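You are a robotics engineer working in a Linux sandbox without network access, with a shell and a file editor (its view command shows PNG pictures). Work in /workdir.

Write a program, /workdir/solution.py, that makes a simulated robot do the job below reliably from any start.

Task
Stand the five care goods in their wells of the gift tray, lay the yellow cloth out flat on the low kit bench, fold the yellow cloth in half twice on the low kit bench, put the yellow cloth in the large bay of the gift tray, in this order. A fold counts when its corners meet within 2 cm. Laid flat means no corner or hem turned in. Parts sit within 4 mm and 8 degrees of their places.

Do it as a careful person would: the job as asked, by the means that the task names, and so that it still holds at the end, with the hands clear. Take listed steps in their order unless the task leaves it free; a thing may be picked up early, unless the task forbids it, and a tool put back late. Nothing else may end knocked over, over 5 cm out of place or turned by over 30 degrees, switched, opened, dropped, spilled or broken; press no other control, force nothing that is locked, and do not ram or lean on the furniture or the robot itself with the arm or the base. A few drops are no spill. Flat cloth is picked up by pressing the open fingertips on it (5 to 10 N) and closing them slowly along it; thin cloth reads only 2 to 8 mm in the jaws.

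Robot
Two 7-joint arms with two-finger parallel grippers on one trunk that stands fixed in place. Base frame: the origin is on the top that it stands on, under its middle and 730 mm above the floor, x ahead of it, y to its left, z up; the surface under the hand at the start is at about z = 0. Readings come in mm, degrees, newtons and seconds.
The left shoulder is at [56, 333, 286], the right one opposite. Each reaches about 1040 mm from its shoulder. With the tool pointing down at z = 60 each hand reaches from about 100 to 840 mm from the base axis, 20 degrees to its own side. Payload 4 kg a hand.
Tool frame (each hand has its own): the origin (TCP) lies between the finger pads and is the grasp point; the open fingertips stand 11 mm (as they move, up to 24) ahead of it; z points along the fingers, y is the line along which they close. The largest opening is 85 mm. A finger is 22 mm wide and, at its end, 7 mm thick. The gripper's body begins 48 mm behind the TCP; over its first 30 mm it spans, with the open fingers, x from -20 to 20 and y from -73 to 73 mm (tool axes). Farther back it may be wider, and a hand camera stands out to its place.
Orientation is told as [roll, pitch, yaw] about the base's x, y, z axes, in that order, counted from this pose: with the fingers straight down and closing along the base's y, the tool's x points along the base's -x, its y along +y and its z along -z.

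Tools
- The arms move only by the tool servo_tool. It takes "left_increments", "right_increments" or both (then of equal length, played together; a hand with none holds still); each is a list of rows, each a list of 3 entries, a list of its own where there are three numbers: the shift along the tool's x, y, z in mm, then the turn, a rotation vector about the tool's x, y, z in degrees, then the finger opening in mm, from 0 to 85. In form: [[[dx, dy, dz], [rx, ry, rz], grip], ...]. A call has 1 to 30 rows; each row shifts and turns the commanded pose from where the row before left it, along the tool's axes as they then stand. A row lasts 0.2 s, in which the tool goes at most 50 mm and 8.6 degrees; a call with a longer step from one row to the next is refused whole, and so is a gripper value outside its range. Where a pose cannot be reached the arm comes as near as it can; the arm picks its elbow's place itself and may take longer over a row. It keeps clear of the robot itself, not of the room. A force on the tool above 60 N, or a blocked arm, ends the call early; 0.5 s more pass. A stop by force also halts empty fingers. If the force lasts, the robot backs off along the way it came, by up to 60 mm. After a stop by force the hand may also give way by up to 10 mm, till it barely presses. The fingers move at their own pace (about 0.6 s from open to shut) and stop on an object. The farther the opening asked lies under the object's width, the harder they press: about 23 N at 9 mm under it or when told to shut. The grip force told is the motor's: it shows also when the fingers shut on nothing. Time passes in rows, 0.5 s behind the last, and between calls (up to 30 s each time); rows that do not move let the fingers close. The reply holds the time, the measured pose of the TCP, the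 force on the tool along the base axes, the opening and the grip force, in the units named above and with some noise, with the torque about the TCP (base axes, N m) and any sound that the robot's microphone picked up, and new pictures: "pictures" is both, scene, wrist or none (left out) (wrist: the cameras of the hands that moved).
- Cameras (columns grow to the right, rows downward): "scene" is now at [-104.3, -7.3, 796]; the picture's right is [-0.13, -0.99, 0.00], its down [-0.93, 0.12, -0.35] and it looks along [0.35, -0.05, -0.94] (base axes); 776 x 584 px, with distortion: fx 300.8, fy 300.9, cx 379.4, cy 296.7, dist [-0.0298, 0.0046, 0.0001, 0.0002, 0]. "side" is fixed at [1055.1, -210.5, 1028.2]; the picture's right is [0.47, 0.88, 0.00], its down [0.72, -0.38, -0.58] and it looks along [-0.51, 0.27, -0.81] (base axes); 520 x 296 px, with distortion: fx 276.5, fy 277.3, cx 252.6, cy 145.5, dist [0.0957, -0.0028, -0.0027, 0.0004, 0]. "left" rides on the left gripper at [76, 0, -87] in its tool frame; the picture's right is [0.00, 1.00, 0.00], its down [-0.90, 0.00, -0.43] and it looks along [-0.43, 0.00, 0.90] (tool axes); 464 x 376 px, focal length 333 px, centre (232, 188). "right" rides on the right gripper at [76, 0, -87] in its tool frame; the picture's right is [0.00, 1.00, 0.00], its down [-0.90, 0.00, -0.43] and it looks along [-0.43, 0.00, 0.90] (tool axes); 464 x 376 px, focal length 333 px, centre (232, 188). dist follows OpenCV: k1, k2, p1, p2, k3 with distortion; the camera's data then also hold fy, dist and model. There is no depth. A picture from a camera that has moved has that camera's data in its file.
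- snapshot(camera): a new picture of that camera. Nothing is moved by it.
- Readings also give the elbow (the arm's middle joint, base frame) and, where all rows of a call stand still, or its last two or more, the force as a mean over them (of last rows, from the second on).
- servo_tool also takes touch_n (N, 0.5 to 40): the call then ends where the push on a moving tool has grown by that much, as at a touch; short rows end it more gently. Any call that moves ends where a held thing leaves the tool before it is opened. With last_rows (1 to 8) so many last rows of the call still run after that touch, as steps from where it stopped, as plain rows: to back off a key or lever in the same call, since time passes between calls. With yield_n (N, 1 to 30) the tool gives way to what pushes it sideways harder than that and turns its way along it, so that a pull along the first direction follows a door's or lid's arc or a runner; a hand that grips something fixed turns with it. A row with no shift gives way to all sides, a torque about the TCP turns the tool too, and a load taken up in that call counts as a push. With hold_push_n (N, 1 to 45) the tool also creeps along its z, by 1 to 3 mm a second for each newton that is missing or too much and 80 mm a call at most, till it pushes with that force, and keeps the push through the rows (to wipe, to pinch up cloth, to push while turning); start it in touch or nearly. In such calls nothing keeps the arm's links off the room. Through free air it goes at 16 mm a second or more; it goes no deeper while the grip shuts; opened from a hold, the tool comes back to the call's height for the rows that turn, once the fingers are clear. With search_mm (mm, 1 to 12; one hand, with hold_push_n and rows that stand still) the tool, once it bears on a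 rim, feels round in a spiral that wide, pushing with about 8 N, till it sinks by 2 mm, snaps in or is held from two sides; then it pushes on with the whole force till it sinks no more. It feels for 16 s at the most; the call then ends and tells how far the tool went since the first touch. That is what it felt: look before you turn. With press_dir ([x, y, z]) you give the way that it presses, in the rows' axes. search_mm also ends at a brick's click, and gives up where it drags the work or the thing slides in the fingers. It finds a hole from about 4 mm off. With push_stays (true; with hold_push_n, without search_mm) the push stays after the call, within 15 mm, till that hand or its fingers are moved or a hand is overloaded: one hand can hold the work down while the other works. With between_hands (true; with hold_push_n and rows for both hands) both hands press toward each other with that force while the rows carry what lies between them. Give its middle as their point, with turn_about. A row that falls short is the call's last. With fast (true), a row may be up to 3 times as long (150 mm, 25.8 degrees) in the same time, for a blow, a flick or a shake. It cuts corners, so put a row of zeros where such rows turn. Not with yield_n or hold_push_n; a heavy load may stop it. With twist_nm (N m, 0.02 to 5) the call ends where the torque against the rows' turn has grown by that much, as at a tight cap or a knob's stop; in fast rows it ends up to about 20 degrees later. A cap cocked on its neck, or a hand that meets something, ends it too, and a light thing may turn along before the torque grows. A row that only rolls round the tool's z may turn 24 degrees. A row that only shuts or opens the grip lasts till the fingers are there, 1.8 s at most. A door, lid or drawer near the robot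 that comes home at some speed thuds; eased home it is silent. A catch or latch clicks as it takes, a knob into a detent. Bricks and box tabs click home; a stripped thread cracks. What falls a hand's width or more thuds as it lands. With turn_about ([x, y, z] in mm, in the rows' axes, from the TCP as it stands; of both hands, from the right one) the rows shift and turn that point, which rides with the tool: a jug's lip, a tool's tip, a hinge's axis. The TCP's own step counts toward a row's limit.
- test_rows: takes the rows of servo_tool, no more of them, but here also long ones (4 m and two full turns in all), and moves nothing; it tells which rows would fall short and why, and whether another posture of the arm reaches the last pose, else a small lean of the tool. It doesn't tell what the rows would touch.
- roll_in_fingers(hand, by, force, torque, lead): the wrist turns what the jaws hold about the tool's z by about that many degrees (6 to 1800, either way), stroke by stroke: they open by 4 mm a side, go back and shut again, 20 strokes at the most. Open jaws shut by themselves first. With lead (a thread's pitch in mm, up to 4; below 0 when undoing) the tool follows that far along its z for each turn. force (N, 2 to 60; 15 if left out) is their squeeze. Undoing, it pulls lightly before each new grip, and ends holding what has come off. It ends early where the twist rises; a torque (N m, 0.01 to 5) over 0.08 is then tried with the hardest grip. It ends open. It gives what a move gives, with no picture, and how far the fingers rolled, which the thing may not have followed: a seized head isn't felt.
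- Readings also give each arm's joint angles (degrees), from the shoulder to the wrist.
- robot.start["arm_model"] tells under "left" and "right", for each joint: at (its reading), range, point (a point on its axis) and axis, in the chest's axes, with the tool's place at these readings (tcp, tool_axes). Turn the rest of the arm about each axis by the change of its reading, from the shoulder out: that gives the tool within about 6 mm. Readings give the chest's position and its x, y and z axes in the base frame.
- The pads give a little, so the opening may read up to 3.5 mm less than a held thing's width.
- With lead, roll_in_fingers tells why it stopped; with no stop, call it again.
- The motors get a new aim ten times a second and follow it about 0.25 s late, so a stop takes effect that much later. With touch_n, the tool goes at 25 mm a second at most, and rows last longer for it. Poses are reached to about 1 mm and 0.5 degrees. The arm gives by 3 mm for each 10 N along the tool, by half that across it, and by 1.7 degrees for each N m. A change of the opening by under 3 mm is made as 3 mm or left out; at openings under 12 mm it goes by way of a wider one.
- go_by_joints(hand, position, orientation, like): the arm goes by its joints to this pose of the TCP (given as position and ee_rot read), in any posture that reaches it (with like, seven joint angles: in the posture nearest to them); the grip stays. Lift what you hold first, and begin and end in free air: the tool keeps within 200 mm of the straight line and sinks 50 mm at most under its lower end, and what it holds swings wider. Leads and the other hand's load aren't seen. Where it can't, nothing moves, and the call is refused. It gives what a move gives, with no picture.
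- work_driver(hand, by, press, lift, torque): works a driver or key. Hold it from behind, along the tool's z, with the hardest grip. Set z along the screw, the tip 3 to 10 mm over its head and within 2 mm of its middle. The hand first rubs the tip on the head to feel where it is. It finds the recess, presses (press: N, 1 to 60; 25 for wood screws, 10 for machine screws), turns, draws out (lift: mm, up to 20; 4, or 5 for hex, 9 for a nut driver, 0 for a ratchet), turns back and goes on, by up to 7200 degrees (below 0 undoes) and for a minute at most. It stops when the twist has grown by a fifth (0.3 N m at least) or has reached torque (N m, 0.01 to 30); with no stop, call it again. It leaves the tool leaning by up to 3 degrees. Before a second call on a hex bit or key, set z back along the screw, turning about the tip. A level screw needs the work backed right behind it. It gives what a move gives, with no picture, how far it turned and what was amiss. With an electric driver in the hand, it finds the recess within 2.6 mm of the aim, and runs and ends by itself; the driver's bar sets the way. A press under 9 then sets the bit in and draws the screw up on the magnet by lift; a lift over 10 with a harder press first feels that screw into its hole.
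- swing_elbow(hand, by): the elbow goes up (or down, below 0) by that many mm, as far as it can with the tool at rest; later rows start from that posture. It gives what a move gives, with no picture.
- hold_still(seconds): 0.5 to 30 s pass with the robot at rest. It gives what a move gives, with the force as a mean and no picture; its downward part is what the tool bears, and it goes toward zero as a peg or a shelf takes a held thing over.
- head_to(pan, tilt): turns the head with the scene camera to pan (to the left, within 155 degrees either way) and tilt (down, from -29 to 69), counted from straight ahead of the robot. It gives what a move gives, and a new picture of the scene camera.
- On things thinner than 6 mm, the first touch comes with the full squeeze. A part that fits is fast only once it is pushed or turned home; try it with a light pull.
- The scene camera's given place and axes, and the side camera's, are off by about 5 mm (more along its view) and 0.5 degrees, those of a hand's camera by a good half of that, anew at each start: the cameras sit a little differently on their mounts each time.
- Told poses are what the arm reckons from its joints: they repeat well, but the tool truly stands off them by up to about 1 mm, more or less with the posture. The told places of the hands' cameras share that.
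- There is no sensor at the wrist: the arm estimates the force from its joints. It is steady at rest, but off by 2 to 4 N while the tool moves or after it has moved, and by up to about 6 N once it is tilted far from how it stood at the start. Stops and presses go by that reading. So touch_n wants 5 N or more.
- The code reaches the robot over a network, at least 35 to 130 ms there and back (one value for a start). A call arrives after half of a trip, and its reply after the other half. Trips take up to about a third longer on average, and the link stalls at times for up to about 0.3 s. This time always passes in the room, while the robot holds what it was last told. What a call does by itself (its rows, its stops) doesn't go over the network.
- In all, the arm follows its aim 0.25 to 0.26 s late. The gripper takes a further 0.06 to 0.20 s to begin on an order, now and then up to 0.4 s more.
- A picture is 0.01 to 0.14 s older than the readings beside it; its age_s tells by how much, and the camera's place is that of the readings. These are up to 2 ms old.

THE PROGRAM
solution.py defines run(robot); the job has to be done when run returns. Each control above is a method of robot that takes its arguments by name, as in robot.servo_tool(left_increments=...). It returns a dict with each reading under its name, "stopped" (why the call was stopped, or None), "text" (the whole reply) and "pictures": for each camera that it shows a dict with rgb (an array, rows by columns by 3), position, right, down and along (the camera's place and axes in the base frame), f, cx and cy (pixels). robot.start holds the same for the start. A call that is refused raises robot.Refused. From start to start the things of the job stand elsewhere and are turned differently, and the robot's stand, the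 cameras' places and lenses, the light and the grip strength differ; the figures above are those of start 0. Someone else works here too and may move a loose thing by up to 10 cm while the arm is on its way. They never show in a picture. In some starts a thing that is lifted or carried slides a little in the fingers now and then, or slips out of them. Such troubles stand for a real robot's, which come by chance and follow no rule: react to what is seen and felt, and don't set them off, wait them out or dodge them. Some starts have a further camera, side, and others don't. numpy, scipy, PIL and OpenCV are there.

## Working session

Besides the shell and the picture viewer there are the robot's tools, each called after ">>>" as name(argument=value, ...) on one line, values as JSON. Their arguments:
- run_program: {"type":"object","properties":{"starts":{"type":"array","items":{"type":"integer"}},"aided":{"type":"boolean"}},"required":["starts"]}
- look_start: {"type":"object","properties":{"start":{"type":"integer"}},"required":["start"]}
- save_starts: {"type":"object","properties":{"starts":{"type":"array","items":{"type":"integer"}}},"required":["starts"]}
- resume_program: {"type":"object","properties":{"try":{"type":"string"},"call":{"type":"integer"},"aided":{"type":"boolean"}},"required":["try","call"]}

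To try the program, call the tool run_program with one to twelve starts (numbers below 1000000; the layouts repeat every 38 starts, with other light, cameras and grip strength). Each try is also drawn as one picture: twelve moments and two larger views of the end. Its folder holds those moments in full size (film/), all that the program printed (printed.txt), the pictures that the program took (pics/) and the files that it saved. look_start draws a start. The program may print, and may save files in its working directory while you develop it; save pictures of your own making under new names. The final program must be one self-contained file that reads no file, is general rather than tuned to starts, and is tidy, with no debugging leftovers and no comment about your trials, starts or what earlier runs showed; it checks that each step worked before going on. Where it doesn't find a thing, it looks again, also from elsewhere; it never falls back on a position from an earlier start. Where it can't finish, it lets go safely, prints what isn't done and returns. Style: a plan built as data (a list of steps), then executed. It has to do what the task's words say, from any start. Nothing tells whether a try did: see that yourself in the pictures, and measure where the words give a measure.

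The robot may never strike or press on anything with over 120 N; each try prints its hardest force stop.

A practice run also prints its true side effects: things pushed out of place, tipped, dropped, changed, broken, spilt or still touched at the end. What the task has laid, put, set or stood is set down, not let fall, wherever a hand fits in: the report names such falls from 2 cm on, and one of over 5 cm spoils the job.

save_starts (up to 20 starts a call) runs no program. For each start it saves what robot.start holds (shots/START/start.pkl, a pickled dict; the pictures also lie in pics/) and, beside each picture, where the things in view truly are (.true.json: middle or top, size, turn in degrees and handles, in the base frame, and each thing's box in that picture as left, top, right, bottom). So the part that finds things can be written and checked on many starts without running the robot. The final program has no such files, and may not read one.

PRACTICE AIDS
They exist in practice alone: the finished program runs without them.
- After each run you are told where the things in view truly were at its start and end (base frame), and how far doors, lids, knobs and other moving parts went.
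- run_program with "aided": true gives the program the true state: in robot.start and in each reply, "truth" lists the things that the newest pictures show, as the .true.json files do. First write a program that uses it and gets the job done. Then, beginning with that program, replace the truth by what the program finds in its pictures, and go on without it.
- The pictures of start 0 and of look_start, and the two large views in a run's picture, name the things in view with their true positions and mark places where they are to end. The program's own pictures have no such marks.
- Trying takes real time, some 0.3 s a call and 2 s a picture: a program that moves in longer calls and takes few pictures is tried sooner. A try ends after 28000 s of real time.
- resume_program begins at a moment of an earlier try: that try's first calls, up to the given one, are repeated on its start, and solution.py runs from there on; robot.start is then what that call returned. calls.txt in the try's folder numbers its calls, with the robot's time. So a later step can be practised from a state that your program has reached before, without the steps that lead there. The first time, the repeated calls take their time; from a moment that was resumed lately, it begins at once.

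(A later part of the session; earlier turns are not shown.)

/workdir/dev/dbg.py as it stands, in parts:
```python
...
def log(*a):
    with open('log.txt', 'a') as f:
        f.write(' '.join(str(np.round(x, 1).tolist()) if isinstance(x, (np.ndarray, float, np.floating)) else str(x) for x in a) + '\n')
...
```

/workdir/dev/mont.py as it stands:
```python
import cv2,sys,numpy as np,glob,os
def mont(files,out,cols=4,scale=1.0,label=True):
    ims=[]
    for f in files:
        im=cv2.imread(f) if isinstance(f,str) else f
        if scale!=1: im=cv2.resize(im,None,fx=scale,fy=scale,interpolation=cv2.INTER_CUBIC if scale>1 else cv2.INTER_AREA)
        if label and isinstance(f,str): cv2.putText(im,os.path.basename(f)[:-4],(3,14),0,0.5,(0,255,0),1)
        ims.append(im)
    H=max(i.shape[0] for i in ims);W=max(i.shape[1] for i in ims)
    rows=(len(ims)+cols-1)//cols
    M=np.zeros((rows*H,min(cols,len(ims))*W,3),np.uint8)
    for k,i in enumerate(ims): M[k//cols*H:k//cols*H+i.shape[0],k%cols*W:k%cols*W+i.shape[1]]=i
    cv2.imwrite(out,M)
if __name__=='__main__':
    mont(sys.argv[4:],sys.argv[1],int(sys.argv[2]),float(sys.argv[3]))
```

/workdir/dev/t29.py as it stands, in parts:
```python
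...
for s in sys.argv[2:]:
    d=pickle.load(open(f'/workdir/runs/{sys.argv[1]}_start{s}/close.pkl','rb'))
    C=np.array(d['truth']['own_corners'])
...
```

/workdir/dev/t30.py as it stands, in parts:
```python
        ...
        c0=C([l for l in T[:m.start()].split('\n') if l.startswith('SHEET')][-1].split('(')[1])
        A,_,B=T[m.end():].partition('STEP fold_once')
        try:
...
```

View /workdir/dev/a.png

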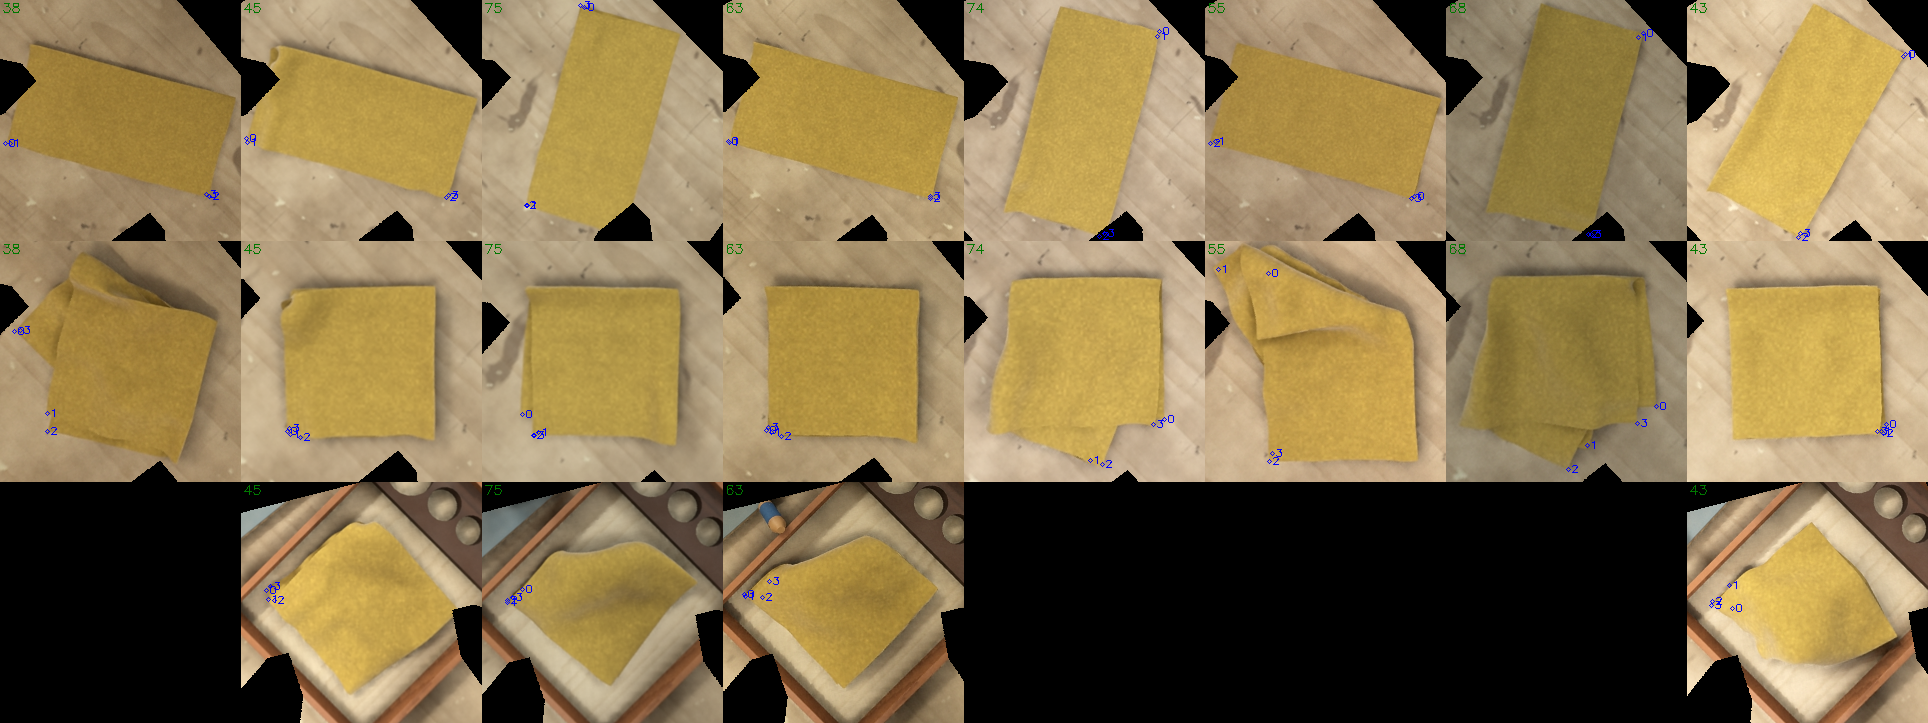

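```bash
cd /workdir/dev; export OMP_NUM_THREADS=1 OPENBLAS_NUM_THREADS=1
for d in ../runs/019_start*; do echo $(basename $d) $(tail -1 $d/printed.txt); grep "^SHEET" $d/log.txt | tail -2 | cut -c1-120; done; grep -n "def pack" -A16 cloth_019.py; grep -n "class Tray" -A32 vis.py
```

```text
019_start0 True [414, 16, 74, 47]
SHEET 26 [407.0, -43.9] ([[332, 21, 1], [398, 0, 1], [330, 28, 4], [331, 22, 2]], 0.26)
SHEET 24 [309.2, 413.9] ([[215, 446, 7], [257, 446, 14], [212, 433, 7], [215, 436, 7]], 0.25)
019_start14 True [417, 15, 33, 37]
SHEET 26 [419.2, -30.1] ([[349, 42, 1], [376, 43, 1], [358, 52, 1], [344, 35, 1]], 0.27)
SHEET 26 [312.9, 409.9] ([[213, 431, 11], [227, 448, 7], [215, 416, 13], [218, 412, 7]], 0.27)
019_start17 True [423, 17, 33, 68]
SHEET 25 [417.1, -30.6] ([[353, 48, 2], [351, 37, 2], [350, 45, 1], [380, 53, 1]], 0.26)
SHEET 27 [307.9, 413.1] ([[223, 424, 9], [219, 412, 7], [216, 456, 7], [236, 477, 18]], 0.28)
019_start20 True [420, 11, 21, 24]
SHEET 26 [445.6, -21.0] ([[370, 50, 1], [389, 56, 1], [373, 54, 1], [372, 44, 2]], 0.26)
SHEET 25 [275.4, 373.7] ([[172, 387, 7], [186, 398, 7], [176, 381, 7], [179, 375, 7]], 0.26)
019_start22 False [419, 20, 201]
SHEET 52 [383.5, -64.7] ([[257, 45, 3], [273, 34, 1], [550, -35, 1], [544, -33, 3]], 0.52)
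SHEET 33 [388.5, -66.8] ([[340, 34, 4], [280, -146, 9], [305, -164, 1], [352, 31, 1]], 0.34)
019_start3 True [413, 15, 61, 86]
SHEET 28 [411.4, -32.6] ([[332, 6, 1], [369, 41, 1], [343, 40, 1], [321, 3, 1]], 0.28)
SHEET 29 [314.1, 395.7] ([[224, 367, 7], [231, 441, 7], [220, 382, 13], [223, 355, 7]], 0.3)
019_start30 True [418, 20, 29, 40]
SHEET 26 [426.7, -24.3] ([[354, 49, 4], [355, 37, 2], [354, 47, 1], [378, 55, 1]], 0.27)
SHEET 23 [308.0, 418.4] ([[214, 445, 7], [215, 423, 18], [210, 433, 7], [247, 445, 7]], 0.24)
019_start5 True [421, 22, 32, 50]
SHEET 26 [425.7, -26.5] ([[354, 53, 1], [353, 29, 2], [359, 40, 1], [376, 49, 12]], 0.27)
SHEET 26 [314.5, 402.9] ([[215, 380, 7], [223, 380, 7], [225, 429, 7], [234, 420, 19]], 0.27)
019_start6 False [411, 19, 97]
SHEET 51 [390.9, -69.8] ([[557, -46, 1], [546, -33, 1], [258, 29, 1], [276, 34, 1]], 0.52)
SHEET 30 [409.4, -54.1] ([[339, -27, 1], [362, 31, 1], [340, 14, 1], [311, -52, 1]], 0.31)
019_start9 True [412, 14, 24, 55]
SHEET 27 [418.6, -23.7] ([[357, 59, 2], [345, 46, 1], [345, 38, 1], [359, 43, 1]], 0.28)
SHEET 27 [314.9, 410.3] ([[225, 425, 9], [238, 403, 7], [219, 442, 8], [269, 448, 7]], 0.28)
377:    def pack(self):
378-        """Scoops the packet up by its closed corner, which holds all the layers, and lays it in the bay."""
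379-        p, R = self.bench.tray
380-        corner = self.sheet.corners[(self.sheet.corners @ self.closed).argmax()]
381-        inward = unit(self.sheet.corners.mean(0) - corner)
382-        hold = Hold((Pinch(corner + SCOOP * inward, heading(inward), SCOOP + 10, True),), heading(-inward), 0.71 * SIDE - 26, lean=25, force=7)
383-        spot = Spot((p + R @ [0, 35, 0])[:2], Tray.FLOOR, [heading(R[:, 0]) + a for a in (-45, -135)], 25, 80)
384-        plan = self.plan(hold, spot)[1]
385-        self.sheet = plan and self.relay(hold, spot, plan, 24) and self.see(290, Tray.FLOOR)
386-        if self.sheet: log(' misfit', np.array(self.sheet.misfit(SIDE / 2, SIDE / 2)), np.array(list(map(self.sheet.flaw, self.sheet.corners))))
387-        return bool(self.sheet)
259:class Tray:
260-    """x runs along the row of wells toward the tin's, y from the wells toward the large bay."""
261-    HALF, WALL, RIM, FLOOR, SEAT, INSERT, ROW, SPLIT = (105, 143), 7, 26, 8, 6, 18, -101, -66
262-    WELLS = {'block': (-78, 14, 26), 'stick': (-50, 9), 'dauber': (-21, 16), 'bottle': (18, 18), 'tin': (66.8, 26)}
263-
264-    def __init__(self):
265-        walls = [frame(*self.HALF, 6) + (0, self.RIM)]
266-        points, normals = frame(self.HALF[0] - self.WALL, self.HALF[1] - self.WALL, 6)
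267-        walls.append((points, -normals, np.where(points[:, 1] < self.SPLIT, self.INSERT, self.FLOOR), self.RIM))
268-        split = np.column_stack([np.linspace(-85, 85, 30), np.full(30, self.SPLIT)])
269-        walls.append((split, np.tile([0.0, 1.0], (30, 1)), self.FLOOR, self.INSERT))
270-        for x, *size in self.WELLS.values():
271-            points, normals = frame(*size, 3) if len(size) == 2 else (size[0] * circle(2 * int(size[0])), circle(2 * int(size[0])))
272-            walls.append((points + [x, self.ROW], -normals, self.FLOOR, self.INSERT))
273-        self.walls = np.vstack([np.column_stack([p, n, foot + 0 * p[:, 0], top + 0 * p[:, 0]]) for p, n, foot, top in walls])
274-
275-    def solids(self, p, R):
276-        (a, b), wall = self.HALF, self.WALL
277-        boxes = [((s * (a - wall / 2), 0), (wall, 2 * b, self.RIM)) for s in (1, -1)]
278-        boxes += [((0, s * (b - wall / 2)), (2 * a, wall, self.RIM)) for s in (1, -1)]
279-        boxes += [((0, 0), (2 * a, 2 * b, self.FLOOR)), ((0, (self.SPLIT - b) / 2), (2 * a, b + self.SPLIT, self.INSERT))]
280-        return [Solid(p + R @ at(xy, size[2] / 2), R, size) for xy, size in boxes]
281-
282-    def outline(self, eye):
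283-        xy, normal, foot, top = self.walls[:, :2], self.walls[:, 2:4], self.walls[:, 4], self.walls[:, 5]
284-        faces_eye = ((eye[:2] - xy) * normal).sum(1) > 0
285-        return np.column_stack([xy, np.where(faces_eye, foot, top)]), np.column_stack([-normal[:, 1], normal[:, 0], 0 * top])
286-
287-
288-class Turned:
289-    """A round thing; its profile is a list of (height, radius, colour of the stretch up to there)."""
290-    round = True
291-
```

View /workdir/start0/pics/000_scene.png

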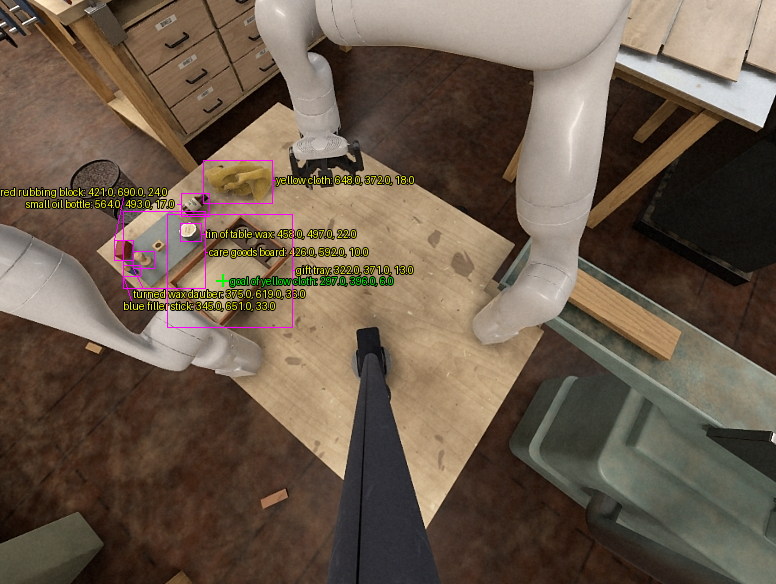

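```bash
cd /workdir/dev; export OMP_NUM_THREADS=1 OPENBLAS_NUM_THREADS=1; cat > t31.py <<'E'
# wrist pictures of the loose-side hand during fold 2: t31.py RUN idx(0 shut,1 z40,2 up,3 laid) starts
import sys,glob,re,os,cv2,numpy as np
from mont import mont
ims=[]
for k in sys.argv[2]:
  for s in sys.argv[3:]:
    run=f'/workdir/runs/{sys.argv[1]}_start{s}'; T=open(run+'/log.txt').read(); A=T.split('STEP fold_once')[1]
    hand=re.findall(r"  plan \['(\w+)'",A)[0]
    n=sorted(int(os.path.basename(f)[:3]) for f in glob.glob(run+'/pics/*_right.png'))[1:][int(k)]
    im=cv2.imread(f'{run}/pics/{n:03d}_{hand}.png')[100:376,112:352].copy(); cv2.putText(im,s,(2,12),0,.5,(0,200,0),1); ims.append(im)
mont(ims,'a.png',len(sys.argv)-3)
E
python3 t31.py 025 012 38 74 68 43 45 52 63 75
```

```text
(no output)
```

View /workdir/dev/a.png

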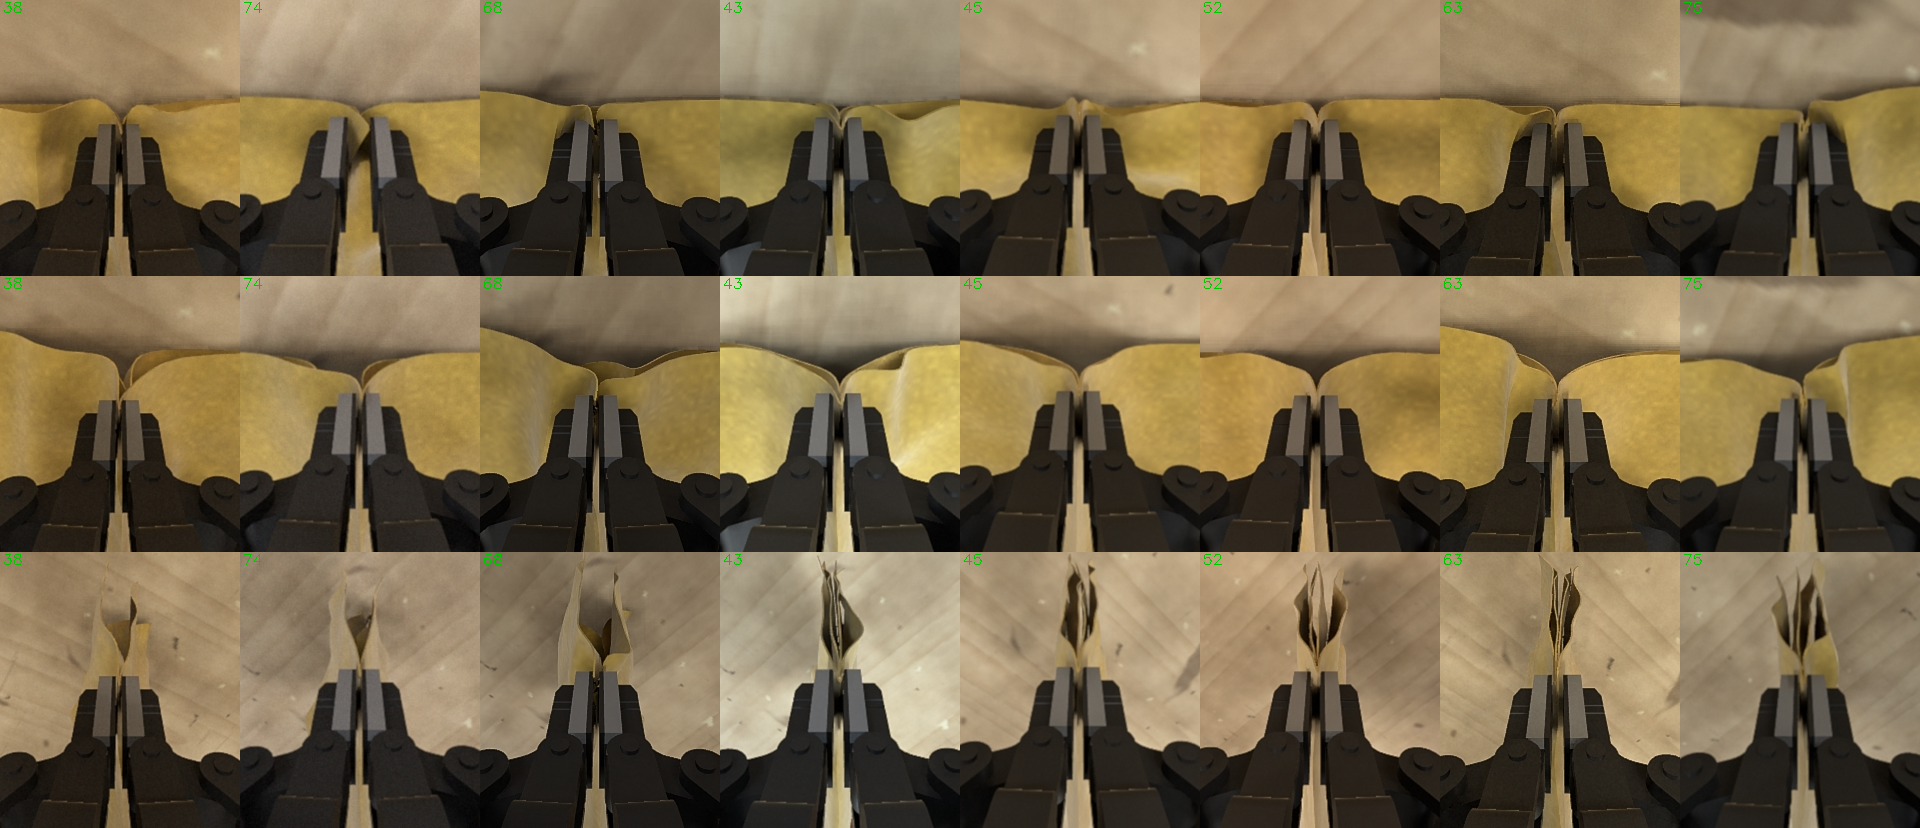

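```bash
cd /workdir; wc -l dev/*.py; cat dev/base.py
```

```text
   188 dev/base.py
    72 dev/base0.py
   478 dev/cloth.py
   387 dev/cloth_019.py
   461 dev/cloth_023.py
   247 dev/cloth_old.py
    17 dev/data.py
    40 dev/dbg.py
     4 dev/ed.py
   149 dev/find.py
   403 dev/goods.py
    14 dev/hv.py
    30 dev/mock.py
    15 dev/mont.py
    14 dev/rv.py
   136 dev/sheet.py
   108 dev/sheet_old.py
     4 dev/starts.py
    39 dev/sv.py
    31 dev/t1.py
    16 dev/t10.py
    30 dev/t11.py
    15 dev/t12.py
     9 dev/t13.py
    13 dev/t14.py
    10 dev/t15.py
    18 dev/t16.py
     7 dev/t17.py
    29 dev/t18.py
    10 dev/t19.py
    12 dev/t2.py
    15 dev/t20.py
    13 dev/t21.py
     9 dev/t22.py
    10 dev/t23.py
    16 dev/t24.py
     8 dev/t25.py
     9 dev/t26.py
    13 dev/t27.py
    21 dev/t28.py
    11 dev/t29.py
    46 dev/t3.py
    17 dev/t30.py
    11 dev/t31.py
    11 dev/t4.py
     8 dev/t5.py
    13 dev/t6.py
    34 dev/t7.py
     9 dev/t8.py
    25 dev/t9.py
     7 dev/truth.py
   380 dev/vis.py
    33 dev/x1.py
    13 dev/x2.py
    22 dev/x3.py
     4 dev/x4.py
     5 dev/x5.py
    83 dev/x6.py
    15 dev/x7.py
    23 dev/x8.py
    66 dev/xlib.py
    34 dev/xs.py
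  3990 total
import functools
import itertools
import math
from collections import namedtuple

import numpy as np
import cv2
from scipy.spatial.transform import Rotation

HANDS = ('left', 'right')
DOWN = np.diag([-1.0, 1.0, -1.0])
UP = np.array([0.0, 0.0, 1.0])
Posture = namedtuple('Posture', 'elbow reach lean twist bend roll')


def unit(v):
    v = np.asarray(v, float)
    return v / (np.linalg.norm(v) + 1e-12)


def cross(a, b):
    return np.array([a[1] * b[2] - a[2] * b[1], a[2] * b[0] - a[0] * b[2], a[0] * b[1] - a[1] * b[0]])


def angle_between(a, b):
    return math.degrees(math.acos(max(-1.0, min(1.0, unit(a) @ unit(b)))))


def rpy(roll, pitch, yaw):
    return Rotation.from_euler('xyz', [roll, pitch, yaw], degrees=True).as_matrix() @ DOWN


def turn(vector):
    return cv2.Rodrigues(np.radians(np.asarray(vector, float)))[0]


def turn_of(matrix):
    return Rotation.from_matrix(matrix).as_rotvec(degrees=True)


def heading(v):
    return math.degrees(math.atan2(v[1], v[0]))


def way(angle):
    return np.array([math.cos(math.radians(angle)), math.sin(math.radians(angle))])


def wrap(angle):
    return (angle + 180.0) % 360.0 - 180.0


def at(xy, z):
    return np.array([xy[0], xy[1], z], float)


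class Arms:
    UPPER, FORE, HAND = 421.0, 314.5, 309.5

    def __init__(self, robot):
        self.robot = robot
        self.now = robot.start
        self.grip = {h: 85.0 for h in HANDS}
        chest = np.array(robot.start['chest position'], float)
        self.shoulder = {h: chest + robot.start['arm_model'][h]['point'][1] for h in HANDS}

    def pose(self, hand):
        return np.array(self.now[hand + '_position'], float), rpy(*self.now[hand + '_ee_rot'])

    def width(self, hand):
        return self.now[hand + '_gripper_width']

    def posture(self, hand, p, R):
        """The arm's posture for a pose, with the elbow up."""
        line = p - self.HAND * R[:, 2] - self.shoulder[hand]
        reach = np.linalg.norm(line)
        d = min(reach, self.UPPER + self.FORE - 1)
        a = (self.UPPER ** 2 - self.FORE ** 2 + d * d) / (2 * d)
        e = unit(line)
        elbow = a * e + math.sqrt(max(self.UPPER ** 2 - a * a, 0)) * unit(UP - e * e[2])
        fore = unit(d * e - elbow)
        hinge = unit(cross(fore, R[:, 2]))
        return Posture(self.shoulder[hand] + elbow, reach, math.degrees(math.atan2(elbow[:2] @ unit(e[:2]), elbow[2])), angle_between(hinge, unit(cross(elbow, fore))),
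                       angle_between(fore, R[:, 2]), math.degrees(math.atan2(cross(hinge, -R[:, 1]) @ R[:, 2], -hinge @ R[:, 1])))

    def ease(self, hand, p, R, passing=False):
        """How far a pose lies inside what the arm can do; below 0 it is out of reach."""
        arm = self.posture(hand, p, R)
        return min((arm.reach - 255) / 4, (722 - arm.reach) / 4, arm.lean + 12 * passing, (100 - arm.twist) / 2, 2 * (arm.bend - 8), 113 - arm.bend,
                   99 if passing else 162 - abs(arm.roll))

    def apart(self, *poses):
        """The least gap between the two hands and forearms."""
        parts = [[0, 0, z, 47] for z in range(-125, -340, -35)] + [[78, y, -100, 22] for y in (-25, 25)]
        parts = np.array(parts + [[0, y, -68, 20] for y in (-50, 0, 50)] + [[-30, 0, -100, 23]])
        balls = []
        for hand, (p, R) in zip(HANDS, poses):
            fore = np.linspace(p - self.HAND * R[:, 2], self.posture(hand, p, R).elbow, 7)
            balls.append((np.vstack([p + parts[:, :3] @ R.T, fore]), np.concatenate([parts[:, 3], np.full(7, 55)])))
        (a, ra), (b, rb) = balls
        return (np.linalg.norm(a[:, None] - b, axis=-1) - ra[:, None] - rb).min()

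    def reached(self, hand, pose):
        p, R = self.pose(hand)
        return np.linalg.norm(p - pose[0]) < 6 and np.linalg.norm(turn_of(R.T @ pose[1])) < 4

    def go_by_joints(self, hand, p, R):
        """Goes to a pose high in the air, in the arm's usual posture."""
        side, here = 1 if hand == 'left' else -1, self.pose(hand)[0]
        self.go({hand: [(at(here, max(here[2], 220)),)]})
        like = [-side * heading(p - self.shoulder[hand]), 25, 0, 90, 0, 65, side * self.posture(hand, p, R).roll]
        try:
            self.now = self.robot.go_by_joints(hand=hand, position=list(map(float, p)), like=like,
                                               orientation=Rotation.from_matrix(R @ DOWN).as_euler('xyz', degrees=True).tolist())
        except self.robot.Refused:
            self.now = self.robot.swing_elbow(hand=hand, by=300)
        log('  ->', self.now[hand + '_joint angles'])

    def straighten(self, hand):
        """Brings an empty arm back to its usual posture if its elbow has swung out or its wrist has turned over."""
        joints = self.now[hand + '_joint angles']
        if joints[1] < -15 or abs(joints[2]) > 75 or joints[5] < 0:
            log('STRAIGHTEN', joints)
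            azimuth = heading(self.pose(hand)[0] - self.shoulder[hand])
            self.go_by_joints(hand, at(self.shoulder[hand][:2] + 420 * way(azimuth), 220), rpy(0, 0, azimuth + 180))

    def legs(self, hand, stops):
        """Splits a path into shifts, swings of the tool's axis and twists about it that the wrist can follow."""
        p, R = self.pose(hand)
        grip = self.grip[hand]
        roll = self.posture(hand, p, R).roll
        told = self.now[hand + '_joint angles'][6] * (1 if hand == 'left' else -1)
        roll = told + wrap(roll - told)
        legs = []
        for stop in stops:
            q, Q, g = (tuple(stop) + (None, None))[:3]
            q = p if q is None else np.asarray(q, float)
            Q = R if Q is None else Q
            grip = grip if g is None else min(g, 85)
            axis = np.cross(R[:, 2], Q[:, 2])
            swing = unit(axis) * math.degrees(math.atan2(np.linalg.norm(axis), R[:, 2] @ Q[:, 2]))
            twist = turn_of((turn(swing) @ R).T @ Q)[2]
            for t in np.linspace(0, 1, 13)[1:]:
                roll += wrap(self.posture(hand, p + t * (q - p), turn(t * swing) @ R @ turn([0, 0, t * twist])).roll - roll)
            if abs(roll) > 190 and abs(twist) > 1:
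                twist -= math.copysign(360, roll)
                roll -= math.copysign(360, roll)
            legs.append((p, R, q - p, swing, twist, grip))
            p, R = q, Q
        return legs

    def trace(self, hand, stops):
        """Poses along a path, from its first stop on."""
        return [(p + t * shift, turn(t * swing) @ R @ turn([0, 0, t * twist]))
                for p, R, shift, swing, twist, _ in self.legs(hand, stops)[1:]
                for t in np.linspace(0, 1, 4 + int(np.linalg.norm(shift) / 12 + math.hypot(np.linalg.norm(swing), twist) / 8))]

    def rows(self, paths, step, angle):
        legs = {h: self.legs(h, stops) for h, stops in paths.items()}
        counts = np.max([[max(1, math.ceil(np.linalg.norm(l[2]) / step),
                              math.ceil(math.hypot(np.linalg.norm(l[3]), l[4]) / angle)) for l in ls]
                         for ls in legs.values()], axis=0)
        rows = {}
        for hand, ls in legs.items():
            rows[hand] = []
            for (p, R, shift, swing, twist, grip), n in zip(ls, counts):
                before = R
                for i in range(1, n + 1):
                    after = turn(swing * i / n) @ R @ turn([0, 0, twist * i / n])
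                    rows[hand].append([(before.T @ shift / n).tolist(), turn_of(before.T @ after).tolist(), float(grip)])
                    before = after
        return rows

    def play(self, rows, pictures=None, **options):
        total = len(next(iter(rows.values())))
        for i in range(0, total, 30):
            part = {h + '_increments': r[i:i + 30] for h, r in rows.items()}
            if pictures and i + 30 >= total:
                part['pictures'] = pictures
            self.now = self.robot.servo_tool(**part, **options)
            for hand, r in rows.items():
                self.grip[hand] = r[min(i + 30, total) - 1][2]
            if self.now['stopped']:
                break
        return self.now['stopped']

    def go(self, paths, step=45.0, angle=8.3, **options):
        return self.play(self.rows(paths, step, angle), **options)
```

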